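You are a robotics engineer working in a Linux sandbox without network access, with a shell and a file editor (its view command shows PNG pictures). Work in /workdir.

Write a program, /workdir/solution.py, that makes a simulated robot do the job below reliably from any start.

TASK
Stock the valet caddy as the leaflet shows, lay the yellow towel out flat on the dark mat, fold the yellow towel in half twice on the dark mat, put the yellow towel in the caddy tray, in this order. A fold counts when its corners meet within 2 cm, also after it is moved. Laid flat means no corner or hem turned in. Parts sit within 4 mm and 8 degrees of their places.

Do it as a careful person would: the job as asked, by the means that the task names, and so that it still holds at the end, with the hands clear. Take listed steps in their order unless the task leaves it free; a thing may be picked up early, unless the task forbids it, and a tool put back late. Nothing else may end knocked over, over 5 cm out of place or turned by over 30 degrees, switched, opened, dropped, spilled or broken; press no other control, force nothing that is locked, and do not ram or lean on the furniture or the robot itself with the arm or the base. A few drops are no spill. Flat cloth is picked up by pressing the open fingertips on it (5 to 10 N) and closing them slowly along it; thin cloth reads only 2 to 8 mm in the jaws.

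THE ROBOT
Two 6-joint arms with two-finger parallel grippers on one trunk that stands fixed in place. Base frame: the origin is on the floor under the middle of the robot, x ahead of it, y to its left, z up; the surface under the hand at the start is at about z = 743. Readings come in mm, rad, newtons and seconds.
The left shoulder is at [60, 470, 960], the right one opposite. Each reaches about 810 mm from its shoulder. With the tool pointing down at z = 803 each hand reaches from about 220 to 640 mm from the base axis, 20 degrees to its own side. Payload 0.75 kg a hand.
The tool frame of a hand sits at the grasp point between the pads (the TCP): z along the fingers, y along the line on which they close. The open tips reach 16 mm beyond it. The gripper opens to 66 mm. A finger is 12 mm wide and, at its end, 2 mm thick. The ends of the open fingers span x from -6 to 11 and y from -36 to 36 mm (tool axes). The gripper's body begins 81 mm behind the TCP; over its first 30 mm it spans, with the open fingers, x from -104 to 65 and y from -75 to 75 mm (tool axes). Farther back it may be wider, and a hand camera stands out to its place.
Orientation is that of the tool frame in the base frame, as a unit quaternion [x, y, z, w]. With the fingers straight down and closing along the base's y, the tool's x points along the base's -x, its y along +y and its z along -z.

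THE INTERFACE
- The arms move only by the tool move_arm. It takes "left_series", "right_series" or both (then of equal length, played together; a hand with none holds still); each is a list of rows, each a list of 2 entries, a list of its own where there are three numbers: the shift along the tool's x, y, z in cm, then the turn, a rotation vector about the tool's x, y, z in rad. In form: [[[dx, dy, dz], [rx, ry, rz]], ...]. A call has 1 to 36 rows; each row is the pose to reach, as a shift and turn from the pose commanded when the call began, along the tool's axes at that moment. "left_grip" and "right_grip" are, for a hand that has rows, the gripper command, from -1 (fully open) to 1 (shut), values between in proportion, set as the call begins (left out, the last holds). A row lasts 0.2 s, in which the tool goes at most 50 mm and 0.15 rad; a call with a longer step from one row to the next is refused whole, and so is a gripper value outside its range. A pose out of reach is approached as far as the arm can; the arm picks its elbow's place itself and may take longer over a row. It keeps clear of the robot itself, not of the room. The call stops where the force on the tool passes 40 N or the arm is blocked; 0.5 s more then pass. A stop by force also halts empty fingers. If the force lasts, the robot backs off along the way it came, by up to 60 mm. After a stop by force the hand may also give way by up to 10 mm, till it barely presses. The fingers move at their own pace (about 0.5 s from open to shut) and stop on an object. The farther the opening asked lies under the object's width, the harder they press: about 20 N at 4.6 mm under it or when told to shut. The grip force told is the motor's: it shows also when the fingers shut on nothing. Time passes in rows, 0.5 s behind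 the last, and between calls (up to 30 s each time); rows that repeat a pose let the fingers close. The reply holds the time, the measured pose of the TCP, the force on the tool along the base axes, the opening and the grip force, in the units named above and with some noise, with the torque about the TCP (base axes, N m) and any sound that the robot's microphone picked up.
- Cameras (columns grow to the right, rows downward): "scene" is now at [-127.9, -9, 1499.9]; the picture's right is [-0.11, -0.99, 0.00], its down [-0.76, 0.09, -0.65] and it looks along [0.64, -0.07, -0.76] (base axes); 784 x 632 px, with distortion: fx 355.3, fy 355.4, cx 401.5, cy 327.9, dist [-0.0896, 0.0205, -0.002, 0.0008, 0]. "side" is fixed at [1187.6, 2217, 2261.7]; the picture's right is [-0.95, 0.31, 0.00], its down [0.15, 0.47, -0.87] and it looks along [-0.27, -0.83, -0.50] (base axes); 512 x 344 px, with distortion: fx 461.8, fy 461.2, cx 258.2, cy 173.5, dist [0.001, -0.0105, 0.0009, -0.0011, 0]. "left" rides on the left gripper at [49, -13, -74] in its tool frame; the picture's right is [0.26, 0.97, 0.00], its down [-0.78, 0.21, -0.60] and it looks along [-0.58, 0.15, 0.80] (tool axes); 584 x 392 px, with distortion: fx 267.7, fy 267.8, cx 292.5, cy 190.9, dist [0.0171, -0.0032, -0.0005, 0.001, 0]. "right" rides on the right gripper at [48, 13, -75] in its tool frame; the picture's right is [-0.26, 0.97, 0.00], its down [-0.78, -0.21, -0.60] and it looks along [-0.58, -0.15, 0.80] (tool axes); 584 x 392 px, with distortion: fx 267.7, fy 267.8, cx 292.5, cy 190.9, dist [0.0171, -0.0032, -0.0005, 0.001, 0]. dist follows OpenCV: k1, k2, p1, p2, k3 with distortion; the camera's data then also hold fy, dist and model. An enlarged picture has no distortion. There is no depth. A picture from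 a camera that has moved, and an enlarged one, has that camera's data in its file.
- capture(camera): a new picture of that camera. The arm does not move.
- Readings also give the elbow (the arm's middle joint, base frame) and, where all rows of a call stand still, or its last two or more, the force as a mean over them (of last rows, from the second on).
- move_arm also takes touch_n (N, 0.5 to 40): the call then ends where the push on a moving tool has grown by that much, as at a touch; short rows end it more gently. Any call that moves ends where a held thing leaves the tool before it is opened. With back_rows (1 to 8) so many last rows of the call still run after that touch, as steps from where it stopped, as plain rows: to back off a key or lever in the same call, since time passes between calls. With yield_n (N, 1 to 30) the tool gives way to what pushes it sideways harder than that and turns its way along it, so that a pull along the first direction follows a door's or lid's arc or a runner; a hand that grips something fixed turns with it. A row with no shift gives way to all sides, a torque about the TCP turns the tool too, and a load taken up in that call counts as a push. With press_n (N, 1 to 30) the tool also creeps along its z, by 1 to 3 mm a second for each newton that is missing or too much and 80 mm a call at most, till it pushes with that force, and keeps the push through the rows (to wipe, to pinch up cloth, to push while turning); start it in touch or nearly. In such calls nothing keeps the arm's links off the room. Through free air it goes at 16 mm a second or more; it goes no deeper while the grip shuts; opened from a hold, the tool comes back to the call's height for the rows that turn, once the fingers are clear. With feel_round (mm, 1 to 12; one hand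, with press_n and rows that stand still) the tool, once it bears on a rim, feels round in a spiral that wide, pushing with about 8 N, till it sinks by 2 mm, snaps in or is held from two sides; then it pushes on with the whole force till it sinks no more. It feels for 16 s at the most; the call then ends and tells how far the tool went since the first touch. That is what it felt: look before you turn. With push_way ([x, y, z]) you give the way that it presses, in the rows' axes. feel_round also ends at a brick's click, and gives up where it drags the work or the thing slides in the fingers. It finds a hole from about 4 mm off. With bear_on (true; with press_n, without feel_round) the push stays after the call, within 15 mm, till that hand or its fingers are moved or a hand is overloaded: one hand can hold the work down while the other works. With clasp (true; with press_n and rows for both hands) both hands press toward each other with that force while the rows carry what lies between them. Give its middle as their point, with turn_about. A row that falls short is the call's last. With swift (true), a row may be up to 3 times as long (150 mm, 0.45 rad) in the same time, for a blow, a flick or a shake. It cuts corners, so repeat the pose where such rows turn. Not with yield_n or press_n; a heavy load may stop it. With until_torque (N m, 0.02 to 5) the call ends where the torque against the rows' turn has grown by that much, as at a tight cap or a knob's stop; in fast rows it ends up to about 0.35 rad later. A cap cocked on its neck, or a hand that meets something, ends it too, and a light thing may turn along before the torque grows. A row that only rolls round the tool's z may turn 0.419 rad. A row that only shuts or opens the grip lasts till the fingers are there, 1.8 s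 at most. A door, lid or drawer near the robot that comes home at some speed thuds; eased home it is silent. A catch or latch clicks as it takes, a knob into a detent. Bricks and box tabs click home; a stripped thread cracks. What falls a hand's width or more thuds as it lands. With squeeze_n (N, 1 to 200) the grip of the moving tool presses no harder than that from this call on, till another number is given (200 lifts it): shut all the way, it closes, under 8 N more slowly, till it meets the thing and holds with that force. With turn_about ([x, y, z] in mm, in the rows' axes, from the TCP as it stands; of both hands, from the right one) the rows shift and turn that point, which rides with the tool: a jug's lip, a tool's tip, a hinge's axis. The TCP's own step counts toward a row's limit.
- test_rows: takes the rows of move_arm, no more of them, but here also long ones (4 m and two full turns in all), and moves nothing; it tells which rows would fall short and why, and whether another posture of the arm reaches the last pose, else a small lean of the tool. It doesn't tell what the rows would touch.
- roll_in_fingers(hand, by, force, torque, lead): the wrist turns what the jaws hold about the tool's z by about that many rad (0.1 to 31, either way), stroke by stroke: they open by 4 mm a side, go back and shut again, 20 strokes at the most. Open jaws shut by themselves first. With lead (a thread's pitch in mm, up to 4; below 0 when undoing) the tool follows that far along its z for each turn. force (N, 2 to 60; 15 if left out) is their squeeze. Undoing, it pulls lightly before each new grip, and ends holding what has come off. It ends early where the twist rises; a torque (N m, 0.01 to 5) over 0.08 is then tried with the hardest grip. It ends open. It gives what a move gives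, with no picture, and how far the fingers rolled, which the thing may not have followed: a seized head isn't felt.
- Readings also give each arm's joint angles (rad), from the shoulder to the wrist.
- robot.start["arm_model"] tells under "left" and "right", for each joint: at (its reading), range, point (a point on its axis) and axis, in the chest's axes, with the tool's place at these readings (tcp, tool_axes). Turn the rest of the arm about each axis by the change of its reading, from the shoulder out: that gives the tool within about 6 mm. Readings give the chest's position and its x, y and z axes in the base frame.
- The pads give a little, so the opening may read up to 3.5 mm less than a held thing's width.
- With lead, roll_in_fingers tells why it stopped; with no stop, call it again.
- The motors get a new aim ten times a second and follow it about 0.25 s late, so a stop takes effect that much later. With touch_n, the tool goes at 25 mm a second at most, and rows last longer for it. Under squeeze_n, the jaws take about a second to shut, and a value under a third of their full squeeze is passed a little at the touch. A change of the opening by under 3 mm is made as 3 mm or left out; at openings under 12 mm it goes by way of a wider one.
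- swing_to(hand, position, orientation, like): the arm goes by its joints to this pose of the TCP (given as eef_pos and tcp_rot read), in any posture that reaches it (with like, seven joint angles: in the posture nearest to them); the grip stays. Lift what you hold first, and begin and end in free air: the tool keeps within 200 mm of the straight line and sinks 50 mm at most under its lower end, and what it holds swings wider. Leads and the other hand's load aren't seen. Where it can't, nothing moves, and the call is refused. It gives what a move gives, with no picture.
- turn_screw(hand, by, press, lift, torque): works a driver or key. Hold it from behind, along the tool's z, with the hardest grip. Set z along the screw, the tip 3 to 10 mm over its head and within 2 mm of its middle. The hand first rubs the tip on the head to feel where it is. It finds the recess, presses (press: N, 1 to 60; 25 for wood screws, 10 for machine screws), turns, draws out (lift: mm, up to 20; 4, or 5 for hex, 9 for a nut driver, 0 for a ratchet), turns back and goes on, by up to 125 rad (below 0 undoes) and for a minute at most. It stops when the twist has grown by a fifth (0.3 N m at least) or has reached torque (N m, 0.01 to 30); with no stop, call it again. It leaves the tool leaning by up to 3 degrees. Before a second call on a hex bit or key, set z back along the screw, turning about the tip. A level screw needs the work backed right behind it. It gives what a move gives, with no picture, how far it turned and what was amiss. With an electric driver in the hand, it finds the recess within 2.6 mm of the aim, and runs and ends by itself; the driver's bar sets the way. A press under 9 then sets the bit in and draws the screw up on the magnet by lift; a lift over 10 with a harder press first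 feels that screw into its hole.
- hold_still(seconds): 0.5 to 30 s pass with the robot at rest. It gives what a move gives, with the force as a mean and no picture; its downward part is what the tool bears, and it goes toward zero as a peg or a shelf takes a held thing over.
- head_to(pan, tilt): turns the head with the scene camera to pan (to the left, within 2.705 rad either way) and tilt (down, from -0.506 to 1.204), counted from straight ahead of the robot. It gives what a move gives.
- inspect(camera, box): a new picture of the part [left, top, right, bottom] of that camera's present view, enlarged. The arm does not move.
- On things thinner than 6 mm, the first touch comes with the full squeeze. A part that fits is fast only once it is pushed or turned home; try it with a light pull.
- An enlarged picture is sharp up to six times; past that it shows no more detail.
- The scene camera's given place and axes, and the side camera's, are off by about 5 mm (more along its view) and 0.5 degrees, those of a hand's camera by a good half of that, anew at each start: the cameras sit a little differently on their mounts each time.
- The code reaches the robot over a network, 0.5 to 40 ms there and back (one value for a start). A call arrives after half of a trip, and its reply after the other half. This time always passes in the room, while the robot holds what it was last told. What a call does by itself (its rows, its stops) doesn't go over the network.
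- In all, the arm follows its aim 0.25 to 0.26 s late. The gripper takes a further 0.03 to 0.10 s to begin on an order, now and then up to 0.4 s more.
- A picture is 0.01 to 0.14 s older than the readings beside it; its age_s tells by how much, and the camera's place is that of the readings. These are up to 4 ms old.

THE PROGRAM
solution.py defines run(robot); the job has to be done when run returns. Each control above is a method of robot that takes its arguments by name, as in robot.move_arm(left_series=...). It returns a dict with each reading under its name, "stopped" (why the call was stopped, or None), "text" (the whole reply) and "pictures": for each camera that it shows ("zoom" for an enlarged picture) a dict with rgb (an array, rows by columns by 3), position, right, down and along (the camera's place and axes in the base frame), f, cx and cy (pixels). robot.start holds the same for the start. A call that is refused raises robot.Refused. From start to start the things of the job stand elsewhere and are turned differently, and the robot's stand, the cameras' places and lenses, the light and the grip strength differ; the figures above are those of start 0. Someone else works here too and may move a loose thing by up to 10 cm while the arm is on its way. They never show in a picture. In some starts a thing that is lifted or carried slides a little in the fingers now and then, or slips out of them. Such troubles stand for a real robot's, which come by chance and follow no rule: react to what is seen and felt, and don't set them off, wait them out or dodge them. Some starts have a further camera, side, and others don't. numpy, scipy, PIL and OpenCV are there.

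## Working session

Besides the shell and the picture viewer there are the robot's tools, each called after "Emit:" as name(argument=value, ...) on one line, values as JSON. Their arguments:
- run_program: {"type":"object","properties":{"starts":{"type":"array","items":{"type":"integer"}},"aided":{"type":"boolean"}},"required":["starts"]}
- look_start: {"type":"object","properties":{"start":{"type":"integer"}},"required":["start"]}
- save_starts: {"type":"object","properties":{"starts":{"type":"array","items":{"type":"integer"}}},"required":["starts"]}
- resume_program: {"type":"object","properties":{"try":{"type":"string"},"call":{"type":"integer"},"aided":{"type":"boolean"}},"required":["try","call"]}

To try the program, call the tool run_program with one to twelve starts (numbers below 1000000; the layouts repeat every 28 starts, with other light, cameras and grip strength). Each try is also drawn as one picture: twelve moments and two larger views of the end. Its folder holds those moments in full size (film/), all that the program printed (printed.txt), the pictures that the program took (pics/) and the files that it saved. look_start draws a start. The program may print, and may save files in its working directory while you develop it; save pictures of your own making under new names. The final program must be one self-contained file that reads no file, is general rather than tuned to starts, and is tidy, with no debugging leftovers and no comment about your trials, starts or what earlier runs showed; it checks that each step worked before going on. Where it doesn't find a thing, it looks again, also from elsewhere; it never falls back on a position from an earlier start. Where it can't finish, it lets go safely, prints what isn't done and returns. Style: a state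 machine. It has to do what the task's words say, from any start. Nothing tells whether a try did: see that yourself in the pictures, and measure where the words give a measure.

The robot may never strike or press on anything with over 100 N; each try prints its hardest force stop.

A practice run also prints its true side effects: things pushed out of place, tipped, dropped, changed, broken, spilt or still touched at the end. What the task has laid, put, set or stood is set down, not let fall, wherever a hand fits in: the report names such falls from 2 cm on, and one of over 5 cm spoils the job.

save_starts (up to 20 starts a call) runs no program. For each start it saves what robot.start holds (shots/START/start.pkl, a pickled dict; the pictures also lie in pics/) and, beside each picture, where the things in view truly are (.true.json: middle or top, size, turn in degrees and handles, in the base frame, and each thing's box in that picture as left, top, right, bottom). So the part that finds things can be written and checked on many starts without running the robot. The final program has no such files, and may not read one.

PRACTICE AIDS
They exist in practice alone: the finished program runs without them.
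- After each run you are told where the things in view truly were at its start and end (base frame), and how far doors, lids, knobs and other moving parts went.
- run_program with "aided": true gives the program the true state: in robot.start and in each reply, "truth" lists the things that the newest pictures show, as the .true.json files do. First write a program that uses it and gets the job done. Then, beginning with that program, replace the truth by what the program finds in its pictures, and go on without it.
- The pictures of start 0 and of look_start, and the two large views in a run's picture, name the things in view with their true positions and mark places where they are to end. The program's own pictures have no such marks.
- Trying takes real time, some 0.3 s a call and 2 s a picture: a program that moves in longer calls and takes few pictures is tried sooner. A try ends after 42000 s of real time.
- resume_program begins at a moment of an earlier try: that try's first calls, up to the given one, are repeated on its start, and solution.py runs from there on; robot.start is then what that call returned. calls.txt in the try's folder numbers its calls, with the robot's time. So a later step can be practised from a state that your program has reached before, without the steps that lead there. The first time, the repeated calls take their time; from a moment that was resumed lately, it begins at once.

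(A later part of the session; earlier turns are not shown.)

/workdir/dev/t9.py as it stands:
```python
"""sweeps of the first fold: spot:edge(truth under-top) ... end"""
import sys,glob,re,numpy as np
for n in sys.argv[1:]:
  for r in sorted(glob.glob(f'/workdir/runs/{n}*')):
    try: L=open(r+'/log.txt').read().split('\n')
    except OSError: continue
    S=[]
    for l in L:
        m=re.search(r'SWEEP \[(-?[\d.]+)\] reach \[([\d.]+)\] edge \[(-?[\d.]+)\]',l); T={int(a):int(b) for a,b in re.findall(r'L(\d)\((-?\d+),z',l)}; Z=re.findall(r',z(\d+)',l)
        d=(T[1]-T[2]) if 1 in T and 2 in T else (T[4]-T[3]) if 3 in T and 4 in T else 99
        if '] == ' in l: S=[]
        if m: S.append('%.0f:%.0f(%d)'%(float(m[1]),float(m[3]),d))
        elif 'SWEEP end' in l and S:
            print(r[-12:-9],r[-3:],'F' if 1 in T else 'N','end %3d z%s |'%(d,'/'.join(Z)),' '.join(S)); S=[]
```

View /workdir/view/a.png

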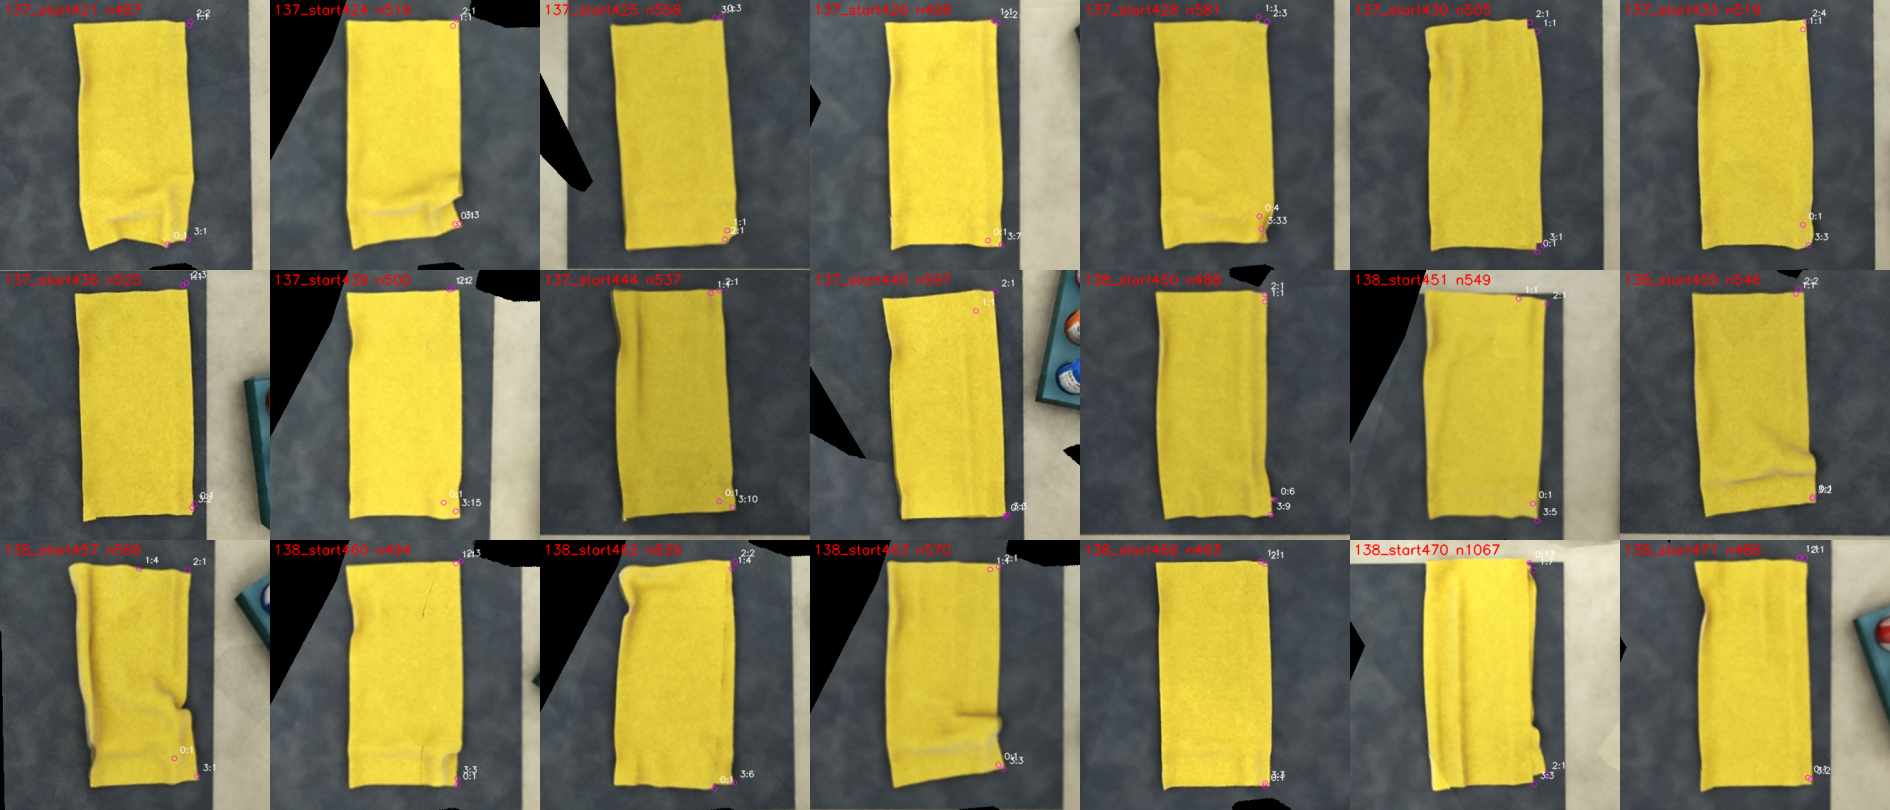

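```bash
cd /workdir/dev; python3 t9.py 137 138 146 | cut -c1-210; python3 t7.py 137 138 146 | cut -c1-250 | head -70
```

```text
137 421 N end  -7 z9/1 | 0:0(-26) -9:-10(-17) -18:-13(-3)
137 421 F end   4 z1/2 | 0:0(0) -7:-2(8) 2:0(-2) 7:5(-6)
137 424 N end   2 z9/1 | 0:0(-6) -12:-4(9)
137 424 F end   9 z1/4 | 0:0(-5) -6:-5(3) -12:-5(12)
137 425 N end   0 z3/1 | 0:0(-4) -7:-6(-2) -14:-8(-3)
137 425 F end   4 z1/6 | 0:0(-9) -6:-7(-1) -13:-7(7)
137 426 N end  -1 z10/1 | 0:0(-10) -7:-6(-5) -14:-7(2)
137 426 F end   4 z1/2 | 0:0(-7) -10:-5(6)
137 428 N end   5 z28/1 | 0:0(6) -7:-1(14) 5:0(3) 0:0(-3) -12:-1(11) 5:3(-4)
137 428 F end  -6 z1/4 | 0:0(-12) -8:-4(-5)
137 430 N end   2 z3/1 | 0:0(-8) -11:-5(5)
137 430 F end  -2 z1/1 | 0:0(12) -8:-1(18) 3:-1(7) 8:-1(2) 0:0(-3) -6:-0(3) 1:-0(0) 5:1(-2) 12:8(-10)
137 433 N end  12 z6/1 | 0:0(0) -11:-9(8) -21:-9(21)
137 433 F end   4 z1/4 | 0:0(-7) -6:-6(1) -12:-6(8)
137 436 N end   4 z6/1 | 0:0(1) -12:-0(14) 4:4(-2)
137 436 F end   5 z1/2 | 0:0(-4) -10:-6(8)
137 439 N end  -8 z25/1 | 0:0(-17) -8:-3(-5)
137 439 F end   6 z1/4 | 0:0(-4) -8:-4(6)
137 444 N end  -9 z9/1 | 0:0(-14) -6:-6(-8) -12:-7(-5)
137 444 F end   3 z1/13 | 0:0(-12) -9:-9(-8) -17:-12(3)
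137 445 N end   0 z3/1 | 0:0(-2) -9:-1(7) 4:3(-7)
137 445 F end -19 z1/12 | 0:0(-29) -9:-4(-19)
138 450 N end  27 z1/6 | 0:0(9) -8:-6(18) -15:-14(20) -22:-16(32)
138 450 F end   1 z1/1 | 0:0(2) -6:-2(8) 1:-1(1) 5:2(-3)
138 451 N end   3 z6/1 | 0:0(-6) -9:-7(3) -17:-7(12)
138 451 F end -42 z1/4 | 0:0(-41) -6:-3(-41) 1:-1(-40) 4:2(-44)
138 455 N end   7 z6/1 | 0:0(0) -11:-5(11)
138 455 F end   8 z1/1 | 0:0(-2) -7:-3(7)
138 455 N end   3 z3/6 | 0:0(29) -8:-2(31) 4:0(26) 8:0(21) 0:0(13) -11:0(22) 5:2(11) 8:2(7) 12:2(5) 0:0(3) -11:-1(11) 4:2(1) 8:5(-3)
138 455 F end  -1 z1/5 | 0:0(-23) -7:-10(-18) -14:-14(-6) -22:-19(0)
138 457 N end  -8 z1/1 | 0:0(-25) -12:-6(-4)
138 457 F end -68 z5/1 | 0:0(-68) -7:-3(-65) 2:-0(-65) 5:1(-66)
138 457 N end -22 z9/1 | 0:0(-27) -7:-3(-20) 4:1(-26)
138 457 F end  40 z3/21 | 0:0(34) -8:-5(41) -15:-4(41)
138 460 N end  -1 z12/1 | 0:0(1) -8:-0(5) 3:2(-5) 6:5(-8)
138 460 F end   4 z1/3 | 0:0(-6) -6:-6(0) -12:-6(5)
138 460 N end -19 z7/1 | 0:0(-29) -13:-15(-28) -25:-18(-17)
138 460 F end  -3 z1/2 | 0:0(-3) -6:-3(3) 2:0(-3) 6:3(-7)
138 460 N end  -4 z9/8 | 0:0(-12) -11:-5(-1)
138 460 F end   9 z1/20 | 0:0(1) -7:-6(3) -14:-6(5)
138 462 N end  24 z3/6 | 0:0(26) -12:2(39) 4:-1(24)
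138 462 F end  -3 z1/2 | 0:0(6) -6:-2(10) 2:0(5) 6:1(0) 14:3(-7)
138 463 N end  12 z6/1 | 0:0(-4) -12:-12(9) -22:-21(13) -34:-23(22)
138 463 F end  -1 z1/6 | 0:0(-12) -8:-8(-4) -16:-8(0)
138 463 N end -10 z10/6 | 0:0(-15) -10:-13(-13) -21:-18(-7)
138 463 F end -27 z1/19 | 0:0(-49) -9:-9(-40) -15:-14(-34) -26:-23(-27)
138 466 N end  -3 z6/1 | 0:0(-4) -6:-2(2) 3:3(-7)
138 466 F end   5 z1/1 | 0:0(-4) -9:-2(5) 3:2(-3)
138 466 N end  -6 z2/2 | 0:0(-9) -8:-2(-3) 4:5(-14)
138 466 F end   1 z2/4 | 0:0(-6) -8:-6(3) -16:-5(8)
138 470 N end  13 z8/3 | 0:0(18) -9:-2(27) 4:0(14) 10:2(10)
138 470 F end  -8 z3/24 | 0:0(7) -8:-1(8) 1:0(7) 6:-1(6) 10:-0(6) 11:-1(5) 17:-1(2) 0:0(-6) -6:-3(-2) 2:-2(-3) 6:2(-11)
138 471 N end   4 z3/1 | 0:0(-6) -8:-7(3) -15:-7(10)
138 471 F end   3 z1/2 | 0:0(-10) -6:-7(-2) -13:-9(6)
138 471 N end   5 z21/4 | 0:0(11) -11:0(20) 3:2(12) 7:3(10) 11:2(5) 13:2(1) 0:0(0) -12:-4(10)
138 471 F end -14 z8/6 | 0:0(-11) -6:-2(-11) 2:-1(-10) 6:1(-11) 12:4(-13)
146 477 N end  -4 z6/1 | 0:0(1) -11:-6(-3)
146 477 F end  -1 z1/2 | 0:0(-7) -8:-4(1)
146 479 N end   9 z7/1 | 0:0(-11) -13:-12(0) -25:-18(11)
146 480 N end   1 z16/1 | 0:0(-18) -9:-7(-3) -18:-6(5)
146 480 F end   7 z1/2 | 0:0(-8) -8:-7(2) -16:-7(12)
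146 481 N end   2 z8/1 | 0:0(-20) -8:-7(-13) -15:-15(-5) -22:-19(4) -30:-19(12)
146 481 F end  15 z2/4 | 0:0(-5) -9:-8(3) -16:-8(14)
146 482 N end   1 z5/3 | 0:0(-10) -7:-7(-3) -14:-9(4)
146 482 F end   2 z1/12 | 0:0(-14) -5:-5(-8) -12:-8(3) -19:-8(7)
146 486 N end   4 z1/1 | 0:0(39) -11:-0(50) 5:0(32) 8:0(30) 12:1(26) 15:1(23) 0:0(17) -12:-1(28) 4:-0(13) 8:-1(10) 11:-1(6) 15:0(1) 19:1(-2) 0:0(-4) -6:-6(2) -12:-8(9)
146 486 F end   8 z3/3 | 0:0(-21) -8:-7(-15) -16:-15(-2) -23:-18(9)
146 492 N end   3 z4/1 | 0:0(-6) -11:-6(6)
146 492 F end   9 z4/1 | 0:0(-8) -9:-6(0) -15:-6(6)
146 495 N end -22 z11/1 | 0:0(-30) -7:-6(-25) -14:-10(-18) -20:-10(-11)
146 495 F end   0 z1/3 | 0:0(-3) -8:0(7) 2:1(-3) 6:3(-5)
146 496 N end   9 z26/3 | 0:0(-21) -8:-7(-28) -15:-14(-29) -22:-17(9)
146 501 N end   4 z9/1 | 0:0(-12) -7:-8(-3) -13:-14(4) -20:-14(11)
146 501 F end   3 z6/6 | 0:0(-15) -7:-8(-7) -12:-12(-2) -22:-12(-1)
137_start421 tray                     4,-1,2      3,0,3       4,-7,9      9/12
             patted                   7,-2,1      6,0,3       7,-7,10     10/14
             patted                   4,0,1       2,2,2       2,-3,9      6/10
                 0,0 0,0              5,2,2       2,4,3       1,-3,12     L1 [45 38]
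                 -9,6 0,3             5,1,2       -3,8,4      -7,3,13     L1 [54 32]
                 5,12 3,7             9,3,1       8,11,3      8,8,10      L1 [40 26]
             end -1,9                 10,2,1      8,11,2      0,6,12      L1 [46 29]
             tidied                   9,3,1       9,11,3      4,6,7       14/14
137_start424 tray                     8,-5,1      12,-15,5    4,-27,14    28/31
             patted                   11,-4,1     15,-14,2    9,-26,11    27/29
             patted                   12,-9,0     15,-15,2    10,-27,11   29/31
                 0,0 0,0              13,-7,1     16,-14,7    9,-31,15    L1 [18 40]
                 -11,5 -6,-1          8,-4,3      7,-9,7      -1,-24,14   L1 [29 34]
                 -11,10 -8,-1         8,-1,3      7,-5,10     -1,-20,14   L1 [29 30]
                 -13,16 -9,4          9,2,2       5,1,7       -3,-14,13   L1 [31 24]
             end -13,15               8,2,2       4,0,7       -3,-15,14   L1 [31 25]
             tidied                   8,2,2       6,1,4       3,-13,9     15/17
137_start426 tray                     -1,1,1      -1,-11,8    5,-27,6     29/30
             patted                   -2,2,1      -1,-10,5    9,-26,12    29/31
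             patted                   -5,5,0      -1,-2,10    6,-16,17    23/29
                 0,0 0,0              0,6,1       1,-4,3      4,-19,7     L1 [32 32]
                 -8,4 0,1             -1,6,0      -5,-1,3     -8,-13,13   L1 [41 28]
                 6,8 4,1              6,7,1       5,2,3       10,-10,7    L1 [26 24]
                 -4,12 3,2            5,7,1       -3,5,3      -2,-6,8     L1 [37 20]
                 -2,14 3,2            5,7,1       -1,7,3      0,-4,7      L1 [35 18]
                 0,0 0,0              5,6,0       0,6,3       -1,1,10     L1 [34 35]
                 -9,4 0,1             4,8,0       -4,9,2      -10,5,11    L1 [43 30]
                 5,7 3,1              8,8,0       7,7,5       4,6,12      L1 [30 27]
                 -4,12 -4,5           3,10,0      1,11,5      -3,10,13    L1 [37 23]
             end -7,13                -1,11,0     -2,12,6     -6,11,13    L1 [40 22]
             tidied                   -3,14,0     -3,14,2     -4,11,6     14/15
137_start430 tray                     -64,-25,0   -87,59,4    36,-15,0    144/144
137_start433 tray                     -74,-4,0    -67,77,-4   0,-31,10    128/129
137_start436 tray                     6,-5,1      5,-1,10     8,-6,13     10/17
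             patted                   1,-4,1      8,-2,7      10,-6,11    12/16
             patted                   5,0,2       8,4,8       10,1,12     10/16
                 0,0 0,0              6,2,2       7,5,10      8,0,14      L1 [22 33]
                 -7,5 -6,3            3,4,4       2,8,13      2,4,16      L1 [29 28]
                 -14,9 -9,8           -1,10,3     -5,13,13    -5,8,17     L1 [35 23]
             end -12,6                -2,9,3      -5,10,14    -4,6,17     L1 [34 27]
             tidied                   -1,9,0      -2,11,10    0,7,13      11/15
137_start439 tray                     -17,4,6     -1,4,6      3,-14,17    27/29
             patted                   -6,6,10     9,5,4       13,-7,11    24/24
             patted                   -5,5,6      11,3,2      14,-10,15   25/26
                 0,0 0,0              -19,5,5     -2,4,8      0,-14,19    L1 [29 44]
                 -7,5 -3,4            -24,9,6     -8,9,9      -8,-8,19    L1 [36 39]
                 5,6 4,6              -24,9,6     -5,10,9     3,-9,19     L1 [25 37]
             end -4,7                 -24,9,6     -6,8,7      -6,-7,19    L1 [34 37]
             tidied                   -24,8,3     -6,8,2      -2,-5,14    26/28
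137_start444 tray                     -22,8,14    -19,-4,10   -13,-15,8   24/27
             patted                   -15,9,11    -12,-2,9    -7,-13,8    24/24
             patted                   -16,7,0     -14,-4,7    -8,-13,9    21/23
                 0,0 0,0              -15,9,0     -14,-2,2    -9,-13,3    L1 [32 24]
                 -8,5 -1,0            -14,9,0     -17,0,2     -17,-8,3    L1 [40 19]
                 6,8 -2,0             -14,10,1    -15,0,1     -5,-5,2     L1 [26 16]
                 0,0 0,0              -14,10,2    -13,1,3     1,-3,6      L1 [32 23]
                 -8,6 -1,1            -15,10,2    -17,5,3     -8,3,8      L1 [40 17]
                 4,10 3,0             -14,11,0    -10,6,4     4,6,9       L1 [28 13]
                 0,0 0,0              -15,11,2    -14,11,5    -9,7,21     L1 [32 22]
                 -8,6 -1,1            -19,12,7    -19,11,8    -21,5,26    L1 [40 17]
                 5,8 1,-4             -19,11,4    -21,11,10   -8,6,25     L1 [28 14]
137_start445 tray                     -1,0,2      12,-11,1    16,-16,8    23/24
             patted                   2,0,1       6,-10,0     22,-15,6    27/28
             patted                   3,5,0       19,-2,1     27,-6,10    27/29
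                 0,0 0,0              8,6,2       22,0,0      27,-5,7     L1 [ 7 29]
                 -6,5 -6,1            7,7,2       16,4,0      19,-1,11    L1 [14 24]
                 0,0 0,0              9,7,0       17,3,1      19,1,10     L1 [ 7 32]
                 0,0 0,0              9,9,1       15,7,2      16,0,16     L1 [ 4 31]
138_start451 tray                     -102,-19,0  -15,34,15   36,-41,3    139/139
138_start455 tray                     -10,-1,11   -24,-1,13   9,-23,10    39/39Exception ignored on flushing sys.stdout:
BrokenPipeError: [Errno 32] Broken pipe
```

```bash
cd /workdir/runs; grep -v "  settle\|SAVED" 146_start485/log.txt | cut -c1-220 | sed -n 1,75p; cat 146_start485/printed.txt | head; cat ../dev/mkres.py
```

```text
[0 0s 0r] == CALIBRATE
[36 64s 75r] cal [430.8,37.0] -6.61 0.10
[36 64s 75r] gains left [1.0,1.03,1.06]
[36 64s 75r] gains right [1.12,1.05,1.0]
[36 64s 75r] == READ_LEAFLET
[39 68s 80r] shares 0 [[0.35,0.0,0.0],[0.0,0.3,0.0],[0.0,0.02,0.33]]
[39 68s 80r] shares 0 [[0.0,0.0,0.0,0.0],[0.03,0.3,0.0,0.0],[0.0,0.0,0.37,0.0],[0.0,0.0,0.0,0.36]]
[39 68s 80r] leaflet -200 [-68.00,0.00,68.00,-76.50,-25.50,25.50,76.50]
[39 68s 80r] == FIND_CADDY
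[41 72s 84r] caddy 0.58 [466.0,-377.0]
[43 75s 88r] caddy contrast 0.44
[44 78s 91r] == FIND_PARTS
[52 85s 100r] parts [blue,[311.8,471.0],0.78] [orange,[368.8,312.0],0.99] [red,[332.8,552.0],0.70] [black,[272.8,345.0],0.79] [white,[293.8,294.0],0.75] [green,[482.8,534.0],0.75] [purple,[332.8,396.0],0.78]
[52 85s 100r] == NEXT_PART
[52 85s 100r] == HAND_OVER
[52 85s 101r]   grip gap 29.80 pitch 0.00 roll -0.00
[54 89s 104r] orange seen 0.82 [0.0,0.0] [2.75,-1.41,0.0]
[57 96s 110r]   shut 39.80 [-1.7,-1.2,65.4] [3.9,-3.1,-1000.0]
[59 97s 112r]   held [-0.41,-0.58,0.22,-0.41] 0 0.46
[59 97s 112r]   grip gap 44.07 pitch -0.00 roll -0.00
[59 97s 112r]   carry at 773.00
[61 98s 115r]   held [0.1,-0.08,-0.12,0.23] 0 0.47
[64 103s 121r]   held [0.12,-0.21,0.13,-0.18] 0 0.62
[66 106s 124r]   set [1.0,1.14,-0.51] [-0.2,2.6,5.7]
[70 111s 130r] == SEAT_PART
[71 115s 133r]   grip gap 322.92 pitch 0.00 roll -0.00
[71 115s 133r]   grip gap 45.00 pitch 0.00 roll -0.00
[73 119s 137r] orange seen 0.90 [-3.0,-3.0] [-1.17,-1.11,0.0]
[76 127s 145r]   shut 39.80 [0.0,0.7,64.2] [1.8,-4.1,-1000.0]
[78 128s 147r]   held [-0.66,1.87,0.45,3.91] -6 0.65
[78 128s 147r]   grip gap 322.68 pitch -0.00 roll -0.00
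[78 128s 147r]   carry at 810.00
[80 130s 150r]   held [-0.32,2.25,-0.09,-0.06] 0 0.60
[82 133s 155r]   held [0.4,0.05,-0.35,3.14] 0 0.59
[82 133s 155r] caddy contrast 0.41
[82 133s 155r]   caddy moved [0.33,0.73] 0.12
[85 138s 161r]   enter False [0.8,0.4,-7.0] [2.3,1.0,1.3]
[86 140s 164r]   sink False [-0.1,1.1,-31.7] [2.8,1.2,6.7]
[91 145s 170r] RESULT orange [-1.8,127.9] 808.00 0 [474.00,-373.00,760.00]
[92 145s 170r]   seated orange 0.88
[92 145s 170r] == NEXT_PART
[92 145s 170r] == HAND_OVER
[93 147s 173r]   grip gap 25.81 pitch 0.00 roll 1.04
[95 150s 176r] blue seen 0.78 [0.0,-3.0] [-0.39,0.03,0.0]
[98 157s 183r]   shut 39.80 [0.2,0.6,65.8] [-0.5,-0.7,-1000.0]
[100 159s 185r]   held [-0.94,-0.84,0.25,-0.18] 0 0.45
[100 159s 185r]   grip gap 44.65 pitch 0.00 roll -0.00
[100 159s 185r]   carry at 848.00
[102 161s 189r]   held [-0.22,0.16,0.0,0.18] 0 0.53
[105 168s 200r]   held [0.4,0.42,-0.04,0.0] 0 0.59
[107 171s 203r]   set [-1.03,2.17,-0.41] [-1.7,2.7,5.6]
[111 177s 209r] == SEAT_PART
[112 180s 212r]   grip gap 27.00 pitch 0.00 roll -1.04
[112 180s 212r]   grip gap 45.00 pitch 0.00 roll -0.00
[114 184s 216r] blue seen 0.92 [-3.0,-3.0] [-1.19,-0.44,0.0]
[117 192s 224r]   shut 39.80 [-1.9,-0.7,63.1] [3.0,1.4,-1000.0]
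[119 194s 227r]   held [-0.46,-0.29,0.15,3.73] 24 0.59
[119 194s 227r]   grip gap 25.18 pitch -0.00 roll -0.78
[119 194s 227r]   carry at 900.00
[121 197s 232r]   held [-0.1,-0.26,-0.01,0.12] 0 0.52
[124 204s 241r]   held [-0.44,-0.46,-0.25,0.7] 0 0.56
[124 204s 241r] caddy contrast 0.45
[124 204s 241r]   caddy moved [-0.18,-0.24] -4.38
[127 208s 248r]   enter False [-0.1,-0.2,-6.8] [1.2,1.2,1.1]
[128 210s 251r]   sink False [1.1,1.3,-32.5] [1.4,0.9,1.7]
[133 214s 256r] RESULT blue [-69.5,127.7] 808.00 0 [474.00,-373.00,760.00]
[134 214s 256r]   seated blue 0.91
[134 214s 256r] == NEXT_PART
[134 214s 256r] == HAND_OVER
[135 217s 259r]   grip gap 62.43 pitch 0.00 roll -0.00
[137 219s 261r] red seen 0.83 [-3.0,3.0] [1.7,5.2,0.0]
[140 226s 268r]   shut 39.60 [-0.2,0.0,65.9] [-0.6,1.9,-1000.0]
[142 227s 270r]   held [-1.0,-0.66,0.4,-0.29] 0 0.47
[142 227s 270r]   grip gap 44.53 pitch 0.00 roll -0.00
[142 227s 270r]   carry at 848.00
HAND_OVER: a part is not in the fingers
HAND_OVER: a part is not in the fingers
HAND_OVER: the wheel cleaner bottle is not where it was
SEAT_PART: a part is not in the fingers
SEAT_PART: the wheel cleaner bottle is not where it was
HAND_OVER: the wheel cleaner bottle is not where it was
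SEAT_PART: the wheel cleaner bottle is not where it was
HAND_OVER: the wheel cleaner bottle is not where it was
HAND_OVER: the wheel cleaner bottle is not where it was
Not done: stock the caddy; lay the towel out flat; fold it twice; put it in the tray
"""mkres.py run:call ... -> exp/res.py, the calibration that resumed experiments need"""
from lib import *
import base64
out=[]
for a in sys.argv[1:]:
    run,call=a.split(':'); r='/workdir/runs/'+run; d=pickle.load(open(r+'/job.pkl','rb'))
    off=d.get('first',0)
    rep=[c[3] for c in calls(r) if c[0]+off<=int(call) and 'left_eef_pos' in c[3]][-1]
    st={k:d['start'][k] for k in ('arm_model','chest position')}
    out.append(dict(key=np.r_[rep['left_eef_pos'],rep['right_eef_pos']],start=st,arms=d['arms'],mat=d['mat'],caddy=d['caddy'],call=int(call),name=a))
open('/workdir/exp/res.py','w').write('''
import base64 as _b
_RES=_pickle.loads(_b.b64decode(%r))
def resumed(robot,cls):
    s=robot.start; d=min(_RES,key=lambda d:length(d['key']-np.r_[s['left_eef_pos'],s['right_eef_pos']]))
    robot.start={**s,**d['start'],'pictures':{n:robot.capture(camera=n)['pictures'][n] for n in ('left','right')}}
    job=cls(robot); Dev.first=d['call']; job.resume_name=d['name']; trace('RESUMED',d['name'])
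    for a,c in zip(job.rig.arms,d['arms']): a.offsets,a.mount,a.gains=c['offsets'],c['mount'],c['gains']
    job.mat=Frame(*d['mat']); job.caddy=Frame(*d['caddy']); save_job(job)
    return job
'''%base64.b64encode(pickle.dumps(out)))
```

```bash
cd /workdir; cat src/40_kit.py; sed -n 1,183p src/10_geometry.py
```

```text
# ---------------------------------------------------------------- seeing the kit

@dataclass(frozen=True)
class Shape:
    """A turned part: its size, and the height above its foot at which it is gripped."""
    height: float
    radius: float
    top_radius: float
    shoulder: float
    cap: float
    grip: float


BOTTLE = Shape(height=120.0, radius=21.0, top_radius=12.3, shoulder=88.0, cap=16.0, grip=66.0)
STICK = Shape(height=85.0, radius=12.0, top_radius=12.0, shoulder=85.0, cap=0.0, grip=65.0)


@dataclass(frozen=True)
class Part:
    name: str
    shape: Shape
    colour: str


PARTS = [Part("glass cleaner bottle", BOTTLE, "blue"), Part("wax bottle", BOTTLE, "orange"),
         Part("wheel cleaner bottle", BOTTLE, "red"), Part("touch-up paint stick", STICK, "black"),
         Part("lacquer stick", STICK, "white"), Part("door seal stick", STICK, "green"),
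         Part("lock oil stick", STICK, "purple")]
# Hue and its tolerance in degrees, and the least saturation.
HUES = {"red": (0, 11, 0.5), "orange": (22, 10, 0.55), "yellow": (47, 14, 0.36), "green": (127, 28, 0.25),
        "teal": (188, 14, 0.25), "blue": (220, 14, 0.5), "purple": (270, 22, 0.22)}

# The caddy in its own frame: a block with holes, and the tray toward -y.
BLOCK_Z, HOLE_Z, TRAY_Z, RIM_Z = 780.0, 748.0, 744.0, 766.0
BLOCK = np.array([[-102.0, 42.0], [102.0, 42.0], [102.0, 161.0], [-102.0, 161.0]])
TRAY_MIDDLE, TRAY_HALF = np.array([0.0, -59.0]), 96.0
HOLES = {BOTTLE: np.array([[x, 126.5] for x in (-68.0, 0.0, 68.0)]),
         STICK: np.array([[x, 67.5] for x in (-76.5, -25.5, 25.5, 76.5)])}
HOLE_PLAY = 2.0


def ramp(value, low, high):
    return np.clip((value - low) / (high - low), 0, 1)


def likeness(rgb, colour):
    """How much each pixel looks like a colour, from 0 to 1."""
    hue, saturation, value = cv2.split(cv2.cvtColor(blurred(rgb, 0.8) / 255, cv2.COLOR_RGB2HSV))
    light = np.percentile(value, 85)
    if colour == "white":
        return ramp(saturation, 0.13, 0.07) * ramp(value, 0.85 * light, 1.12 * light)
    if colour == "black":
        around = cv2.morphologyEx(value, cv2.MORPH_CLOSE, np.ones((45, 45)))
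        return ramp(value / (around + 0.02), 0.8, 0.55) * ramp(saturation * value, 0.1, 0.06)
    middle, tolerance, least = HUES[colour]
    return (ramp(np.abs((hue - middle + 180) % 360 - 180), 1.2 * tolerance, 0.8 * tolerance)
            * ramp(saturation, 0.85 * least, 1.15 * least) * ramp(value, 0.08, 0.16))


def plan_grid(low, high, step):
    """Points on the bench, indexed by x and then by y."""
    return np.dstack(np.meshgrid(*(np.arange(a, b, step) for a, b in zip(low, high)), indexing="ij"))


def ring(radius, count=32):
    """A circle as short edge segments."""
    angles = np.linspace(0, 2 * math.pi, count, endpoint=False)
    return radius * heading(angles[:, None] + [0.0, 0.02])


def line(start, end, count=10):
    shares = np.linspace(0.05, 0.95, count)[:, None] + [0.0, 0.01]
    return start + shares[..., None] * (end - start)


def fit_edges(view, model, spans, colour=None):
    """The values, each within its span, at which the model's edge segments best meet edges
    in the picture, and the contrast along them there. With a colour, each segment has a third
    point, on the side where that colour is to be."""
    spans = np.array(spans, float)
    values = np.zeros(len(spans))
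    steps = np.linspace(-1, 1, {2: 61, 3: 21, 4: 11}[len(spans)])
    trials = np.array(list(itertools.product(steps, repeat=len(spans))), np.float32)
    like = likeness(view.rgb, colour) if colour else None
    for share in (1.0, 0.25, 0.08):
        segments = model(values)
        seen = view.sees(segments[:, 0])
        if seen.sum() < 12:
            return values, 0.0
        pixels = view.project(segments[seen])
        normals = across(unit(pixels[:, 1] - pixels[:, 0]))
        shifts = np.array([((view.project(model(values + change)[seen, 0]) - pixels[:, 0]) * normals).sum(1)
                           for change in np.diag(share * spans)], np.float32)
        reach = math.ceil(np.abs(shifts).sum(0).max()) + 8
        spots = pixels[:, :1] + np.arange(-reach, reach, 0.25)[:, None] * normals[:, None]

        def slope(image, width):
            return ndimage.gaussian_filter1d(pick(image, spots), 4 * width, axis=1, order=1) * 10 * width

        light = ndimage.gaussian_filter1d(pick(view.rgb, spots).mean(2), 16, axis=1)
        strength = np.sqrt(np.tanh(2 * length(slope(view.rgb, 1.0)) / (light + 25)) / 2)
        if colour:
            inward = np.sign(((pixels[:, 2] - pixels[:, 0]) * normals).sum(1))
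            strength *= 1 + 0.8 * np.clip(1.5 * inward[:, None] * slope(like, 1.5), -1, 0.4)
        strength *= pick(view.free, spots) > 0.99
        stride = 4 * (steps[1] - steps[0]) * np.abs(shifts).mean(1).max()
        strength = ndimage.maximum_filter1d(strength, 1 + 2 * int(stride / 2), axis=1)
        scores = strength[np.arange(len(pixels)), np.rint((trials @ shifts + reach) * 4).astype(int)]
        best = (scores.mean(1) - 0.01 * ((values / spans + share * trials) ** 2).sum(1)).argmax()
        values = values + share * spans * trials[best]
    return values, float(scores[best].mean() ** 2)


def part_edges(shape, foot, axis, eye):
    """The edges by which a part with this foot and axis shows to an eye, each with a point on
    the side of the body's colour, or its own start where that is neither side."""
    side = unit(np.cross(axis, eye - foot))
    plane = np.array([side, np.cross(axis, side)])      # its second axis points away from the eye
    rim, sole = ring(shape.top_radius) @ plane, ring(shape.radius - 0.3)[19:30] @ plane
    far, near = foot + shape.height * axis + rim[:17], foot + (shape.height - shape.cap) * axis + rim[19:30]
    edges = [(far, far[:, :1] - (shape.cap == 0) * 0.5 * rim[:17, :1]),
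             (near, near[:, :1] - (shape.cap > 0) * 5 * axis),
             (foot + axis + sole, foot + 9 * axis + sole[:, :1])]
    tangent = math.asin(min(shape.radius / max((foot - eye) @ plane[1], 1.0), 0.9))
    for angle in (-tangent, math.pi + tangent):
        outward = shape.radius * heading(angle) @ plane
        flank = line(foot + outward + 0.1 * shape.shoulder * axis, foot + outward + shape.shoulder * axis, 14)
        edges.append((flank, flank[:, :1] - 0.5 * outward))
    return np.concatenate([np.concatenate(pair, 1) for pair in edges])


def roundness(view, grid, z, radius):
    """How well a level circle about each point of a grid shows as an edge, from 0 to 1."""
    step = round(grid[1, 0, 0] - grid[0, 0, 0])
    points = at(plan_grid(grid[0, 0], grid[-1, -1] + 0.5, 1.0), z)
    slope = np.gradient(blurred(np.log(view.sample(blurred(view.rgb.mean(2), 0.7), points) + 12), 0.8))
    strength = np.tanh(np.hypot(*slope) / 0.04) * view.sees(points)
    offsets = plan_grid([-16, -16], [17, 17], 1.0)
    band = np.exp(-((length(offsets) - radius) / 1.2) ** 2)
    slope_angle, band_angle = np.arctan2(*slope), np.arctan2(offsets[..., 0], offsets[..., 1])
    match = sum(cv2.filter2D(strength * wave(2 * slope_angle), -1, band * wave(2 * band_angle) / band.sum())
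                for wave in (np.cos, np.sin))
    return ndimage.maximum_filter(match, step)[::step, ::step]


def find_parts(views, parts, low, high, level=BENCH_Z):
    """Where the parts stand within a rectangle, and how sure each is (0 to 1)."""
    step = 3.0
    grid = plan_grid(np.subtract(low, 40), np.add(high, 40), step)
    totals, weights = ({part: np.zeros(grid.shape[:2]) for part in parts} for _ in range(2))

    def mean_over(image, radius, inner=None):
        offsets = length(plan_grid([-36, -36], [37, 37], step))
        kernel = ((offsets <= radius) & (offsets >= (inner or 0))).astype(np.float32)
        return cv2.filter2D(image, -1, kernel / kernel.sum())

    for view in views:
        for part in parts:
            shape = part.shape
            body = likeness(view.rgb, part.colour) * view.free
            top = likeness(view.rgb, "white") * view.free if shape is BOTTLE else body
            high_up, lower = (at(grid, level + z) for z in (shape.height, 0.85 * shape.shoulder))
            face, rim = view.sample(top, high_up), shape.top_radius
            score = mean_over(face, rim - 3) - 1.1 * mean_over(face, rim + 9, rim + 3)
            if shape is BOTTLE:
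                score = np.minimum(score + 0.3, 2 * mean_over(view.sample(body, lower), shape.radius - 2))
            elif part.colour == "black":
                column = [view.sample(body, at(grid, level + z)) for z in (12, 52, 68)]
                flank = sum(mean_over(face, rim - 4) - 0.8 * mean_over(face, rim + 12, rim + 4)
                            for face in column) / len(column)
                score = ramp(flank, 0.0, 0.3) * 1.8 * (roundness(view, grid, level + shape.height, rim) - 0.3)
            elif part.colour == "white":
                capped = sum(likeness(view.rgb, other.colour) for other in PARTS if other.shape is BOTTLE)
                score = score - 3 * mean_over(view.sample(capped, high_up), rim + 7)
            weight = mean_over(view.sample(view.free, high_up), rim + 6) > 0.97
            weight = weight * ramp(-unit(high_up - view.origin)[..., 2], 0.45, 0.75)
            totals[part] += weight * np.maximum(score, 0)
            weights[part] += weight
    found = {}
    for part in parts:
        scores = totals[part] / (weights[part] + 0.3) * np.all((grid >= low) & (grid <= high), -1)
        best = np.unravel_index(scores.argmax(), scores.shape)
        found[part] = grid[best], float(scores[best])
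    return found


def measure_standing(view, part, foot):
    """The foot of an upright part, refined on its edges; None if they do not show."""
    shift, contrast = fit_edges(
        view, lambda shift: part_edges(part.shape, foot + at(shift, 0.0), UP, view.origin), [10, 10], part.colour)
    return foot + at(shift, 0.0) if contrast > 0.22 else None


def without(view, shape, foot, axis=UP):
    """A copy of a view in which a part counts as hiding what is behind it."""
    side = unit(np.cross(axis, [1.0, 0.0, 0.0]))
    circle = ring(1.0)[:, 0] @ [side, np.cross(axis, side)]
    sections = ((0.0, shape.radius), (shape.shoulder, shape.radius), (shape.height, shape.top_radius))
    return view.behind([np.vstack([foot + z * axis + (radius + 2) * circle for z, radius in sections])])


def find_caddy(views, low, high):
    """The caddy's frame within a rectangle of the bench, and how sure it is (0 to 1)."""
    step = 4.0
    grid = plan_grid(np.subtract(low, 200), np.add(high, 200), step)
    points = at(grid, BLOCK_Z)
    votes, counts = np.zeros(grid.shape[:2]), np.zeros(grid.shape[:2])
    for view in views:
        value = view.rgb.max(2)
        teal = likeness(view.rgb, "teal")
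        if teal.sum() > 300:
            teal = teal * (value > 0.62 * np.percentile(value[teal > 0.5], 70))
        seen = view.sees(points) & (unit(points - view.origin)[..., 2] < -0.5)
        votes += seen * (2 * view.sample(teal, points) - 1)
        counts += seen
    evidence = (votes / np.maximum(counts, 1)).astype(np.float32)
    around, best = plan_grid([-208, -208], [209, 209], step), (0.0, None)
    for yaw in np.arange(-math.pi, math.pi, 0.06):
        local = Frame(np.zeros(2), yaw).local(around)
        beyond = (np.abs(local) - BLOCK[2]).max(-1)
        pattern = np.where(beyond < 0, np.where(local[..., 1] > BLOCK[0, 1], 1.0, 0.25), -1.0 * (beyond < 20))
        for shape, holes in HOLES.items():
            pattern[length(local[..., None, :] - holes).min(-1) < shape.radius] = -2.0
        scores = cv2.filter2D(evidence, -1, (pattern / np.abs(pattern).sum()).astype(np.float32))
        if scores.max() > best[0]:
            best = float(scores.max()), Frame(grid[np.unravel_index(scores.argmax(), scores.shape)], yaw)
    return best[1], best[0]


def measure_caddy(view, caddy, filled=()):
    """The caddy's frame, refined on the block's outline and its empty holes; None if they do
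    not show."""
    edges = [line(BLOCK[i - 1], BLOCK[i], 24) for i in range(4)]
    for shape, holes in HOLES.items():
        edges += [hole + ring(shape.radius + HOLE_PLAY) for hole in holes
                  if not any(length(hole - other) < 1 for other in filled)]
    edges = np.concatenate(edges)

    def moved(values):
        block = Frame(caddy.world(BLOCK.mean(0)) + values[:2], caddy.yaw + values[2])
        return Frame(block.world(-BLOCK.mean(0)), block.yaw)

    values, contrast = fit_edges(view, lambda values: at(moved(values).world(edges), BLOCK_Z), [8, 8, 0.06])
    trace('caddy contrast', contrast)  # dev
    return moved(values) if contrast > 0.22 else None


def caddy_drawings(view):
    """The corner pixels of dark four-sided drawings on white paper, the squarest first."""
    colour = blurred(view.rgb, 0.7)
    value, chroma = colour.max(2), np.ptp(colour, axis=2)
    paper = (chroma < 0.16 * value) & (value > 0.7 * np.percentile(value[view.free], 90))
    found = []
    for contour in cv2.findContours(paper.astype(np.uint8), cv2.RETR_LIST, cv2.CHAIN_APPROX_NONE)[0]:
        area, hull = cv2.contourArea(contour), cv2.convexHull(contour)
        if area < 0.003 * view.lens[0, 0] ** 2 or len(hull) < 4:
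            continue
        corners = cv2.approxPolyN(hull.astype(np.float32), 4).reshape(-1, 2)
        inside = cv2.fillConvexPoly(np.zeros(paper.shape, np.uint8), hull, 1) > 0
        red, green, blue = np.median(colour[inside], 0)
        filling = area / (cv2.contourArea(corners) + 1)
        if (len(corners) == 4 and filling > 0.88 and view.free[inside].all()
                and min(green, blue) > 1.2 * red and paper[inside].mean() < 0.3):
            found.append((filling, corners))
    return [corners for _, corners in sorted(found, key=lambda pair: -pair[0])]


def read_drawing(view, corners):
    """Each part's hole as a drawing of the caddy from above shows it; None if it does not."""
    if cv2.contourArea(corners, oriented=True) > 0:
        corners = corners[::-1]
    outline = np.float32([[-102, -161], [102, -161], [102, 161], [-102, 161]])
    patch = plan_grid([-1, -1], [1.01, 1.01], 0.1).reshape(-1, 2)
    patch = patch[length(patch) <= 1]
    maps = {part: likeness(view.rgb, part.colour) for part in PARTS}
    maps[PARTS[4]] = ramp(view.rgb.min(2) / np.percentile(view.rgb.min(2), 90), 0.45, 0.65)
    for turn in range(4):
        warp = cv2.getPerspectiveTransform(outline, np.roll(corners, turn, 0).astype(np.float32))
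        layout, clear = {}, True
        for shape, holes in HOLES.items():
            parts = [part for part in PARTS if part.shape is shape]
            spots = cv2.perspectiveTransform(holes[:, None] + (shape.radius + 8) * patch, warp)
            shares = np.array([pick(maps[part], spots).mean(1) * (part.colour != "black") for part in parts])
            trace('shares', turn, shares)  # dev
            for row, column in zip(*linear_sum_assignment(-shares)):
                layout[parts[row]] = holes[column]
                rivals = np.delete(shares[row], column).max()
                clear &= parts[row].colour == "black" or shares[row, column] > 0.03 + 2 * rivals
        if clear:
            return layout
    return None


# ---------------------------------------------------------------- geometry

def turned(vector):
    """The rotation matrix of a rotation vector."""
    return cv2.Rodrigues(np.asarray(vector, float))[0]


def turn_of(matrix):
    """The rotation vector of a rotation matrix."""
    return Rotation.from_matrix(matrix).as_rotvec()


def length(vector):
    return np.linalg.norm(vector, axis=-1)


def unit(vector):
    vector = np.asarray(vector, float)
    return vector / (length(vector)[..., None] + 1e-9)


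def wrap(angle):
    return (angle + math.pi) % (2 * math.pi) - math.pi


def bearing(vector):
    return math.atan2(vector[1], vector[0])


def heading(angle):
    return np.stack([np.cos(angle), np.sin(angle)], -1)


def across(vector):
    """A plane vector turned a quarter turn to the left."""
    vector = np.asarray(vector, float)
    return np.stack([-vector[..., 1], vector[..., 0]], -1)


def at(xy, z):
    """Plane points raised to the height z."""
    xy = np.asarray(xy, float)[..., :2]
    return np.concatenate([xy, np.broadcast_to(z, xy.shape[:-1])[..., None]], -1)


@dataclass
class Frame:
    """A position and heading on the bench."""
    origin: np.ndarray
    yaw: float

    def world(self, local):
        local = np.asarray(local, float)
        x = heading(self.yaw)
        return self.origin + local[..., :1] * x + local[..., 1:2] * across(x)

    def local(self, world):
        x = heading(self.yaw)
        offset = np.asarray(world, float)[..., :2] - self.origin
        return np.stack([offset @ x, offset @ across(x)], -1)


@dataclass
class Place:
    """A tool pose: the TCP, the heading the hand camera looks in when the fingers point
    down, and the lean of the fingers from the vertical (direction times angle)."""
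    point: np.ndarray
    yaw: float
    lean: np.ndarray = field(default_factory=lambda: np.zeros(2))

    @property
    def axes(self):
        tilt = turned([self.lean[1], -self.lean[0], 0.0])
        return tilt @ turned(self.yaw * UP) @ np.diag([-1.0, 1.0, -1.0])

    @property
    def tip(self):
        return self.point + TIP * self.axes[:, 2]

    @property
    def tilt(self):
        return float(self.lean @ heading(self.yaw))

    def world(self, local):
        return self.point + np.asarray(local, float) @ self.axes.T

    def local(self, world):
        return (np.asarray(world, float) - self.point) @ self.axes

    def shifted(self, shift):
        return replace(self, point=self.point + shift)

    def at_height(self, z):
        return replace(self, point=at(self.point, z))

    def with_tip(self, tip):
        return self.shifted(tip - self.tip)

    def toward(self, other, share):
        return Place(self.point + share * (other.point - self.point),
                     self.yaw + share * (other.yaw - self.yaw),
                     self.lean + share * (other.lean - self.lean))


class View:
    """A picture with the place and lens of the camera that took it."""

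    def __init__(self, picture):
        self.rgb = np.ascontiguousarray(picture["rgb"])
        self.origin = np.array(picture["position"], float)
        u, _, v = np.linalg.svd(np.array([picture["right"], picture["down"], picture["along"]]))
        self.axes = (u @ v).T
        self.lens = np.array([[picture["f"], 0, picture["cx"]],
                              [0, picture.get("fy", picture["f"]), picture["cy"]], [0, 0, 1.0]])
        self.distortion = np.array(picture.get("dist", np.zeros(5)), float)
        self.size = np.array(self.rgb.shape[1::-1])
        self.free = np.ones(self.rgb.shape[:2], bool)       # not hidden by the fingers

    def project(self, points):
        local = (np.asarray(points, float) - self.origin) @ self.axes
        depth = np.maximum(local[..., 2], 1e-3)
        x, y = local[..., 0] / depth, local[..., 1] / depth
        square = np.minimum(x * x + y * y, 4.0)
        k1, k2, p1, p2, k3 = self.distortion
        gain = 1 + square * (k1 + square * (k2 + square * k3))
        x, y = np.clip(x, -9, 9), np.clip(y, -9, 9)
        u = x * gain + 2 * p1 * x * y + p2 * (square + 2 * x * x)
        v = y * gain + 2 * p2 * x * y + p1 * (square + 2 * y * y)
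        return np.stack([u, v], -1) * self.lens.diagonal()[:2] + self.lens[:2, 2]

    def sight(self, pixels):
        """The directions of pixels in the camera's own axes."""
        pixels = np.asarray(pixels, float)
        flat = cv2.undistortPoints(pixels.reshape(-1, 1, 2), self.lens, self.distortion)
        return at(flat.reshape(pixels.shape), 1.0)

    def on_level(self, pixels, z):
        rays = self.sight(pixels) @ self.axes.T
        return self.origin + rays * ((z - self.origin[2]) / np.minimum(rays[..., 2:], -1e-3))

    def sample(self, image, points, outside=0.0):
        return pick(image, self.project(points), outside)

    def behind(self, bodies):
        """A copy in which convex bodies, each given by points, hide a part of the picture."""
        hidden = np.zeros(self.free.shape, np.uint8)
        for points in bodies:
            pixels = self.project(points).clip(-5000, 5000).round().astype(np.int32)
            cv2.fillConvexPoly(hidden, cv2.convexHull(pixels), 1)
        view = copy.copy(self)
        view.free = self.free & ~grown(hidden, 0.02 * self.lens[0, 0])
        return view

    def sees(self, points):
        return self.sample(self.free.astype(np.float32), points) > 0.99


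def pick(image, pixels, outside=0.0):
    """The values of an image at fractional pixels."""
    image = np.asarray(image, np.float32)
    flat = np.asarray(pixels, np.float32).reshape(-1, 2)
    count = len(flat)
    grid = np.resize(flat, (count // 1024 + 1, 1024, 2)) if count else np.zeros((1, 1, 2), np.float32)
    values = cv2.remap(image, grid, None, cv2.INTER_LINEAR, borderValue=(outside,) * 4)
    return values.reshape(-1, *image.shape[2:])[:count].reshape(pixels.shape[:-1] + image.shape[2:])


def blurred(image, sigma):
    return cv2.GaussianBlur(np.asarray(image, np.float32), (0, 0), sigma)


def disc(radius):
    return cv2.getStructuringElement(cv2.MORPH_ELLIPSE, (2 * int(radius) + 1,) * 2)


def grown(mask, radius):
    return cv2.dilate(mask.astype(np.uint8), disc(radius)) > 0


def shrunk(mask, radius):
    return cv2.erode(mask.astype(np.uint8), disc(radius)) > 0
```

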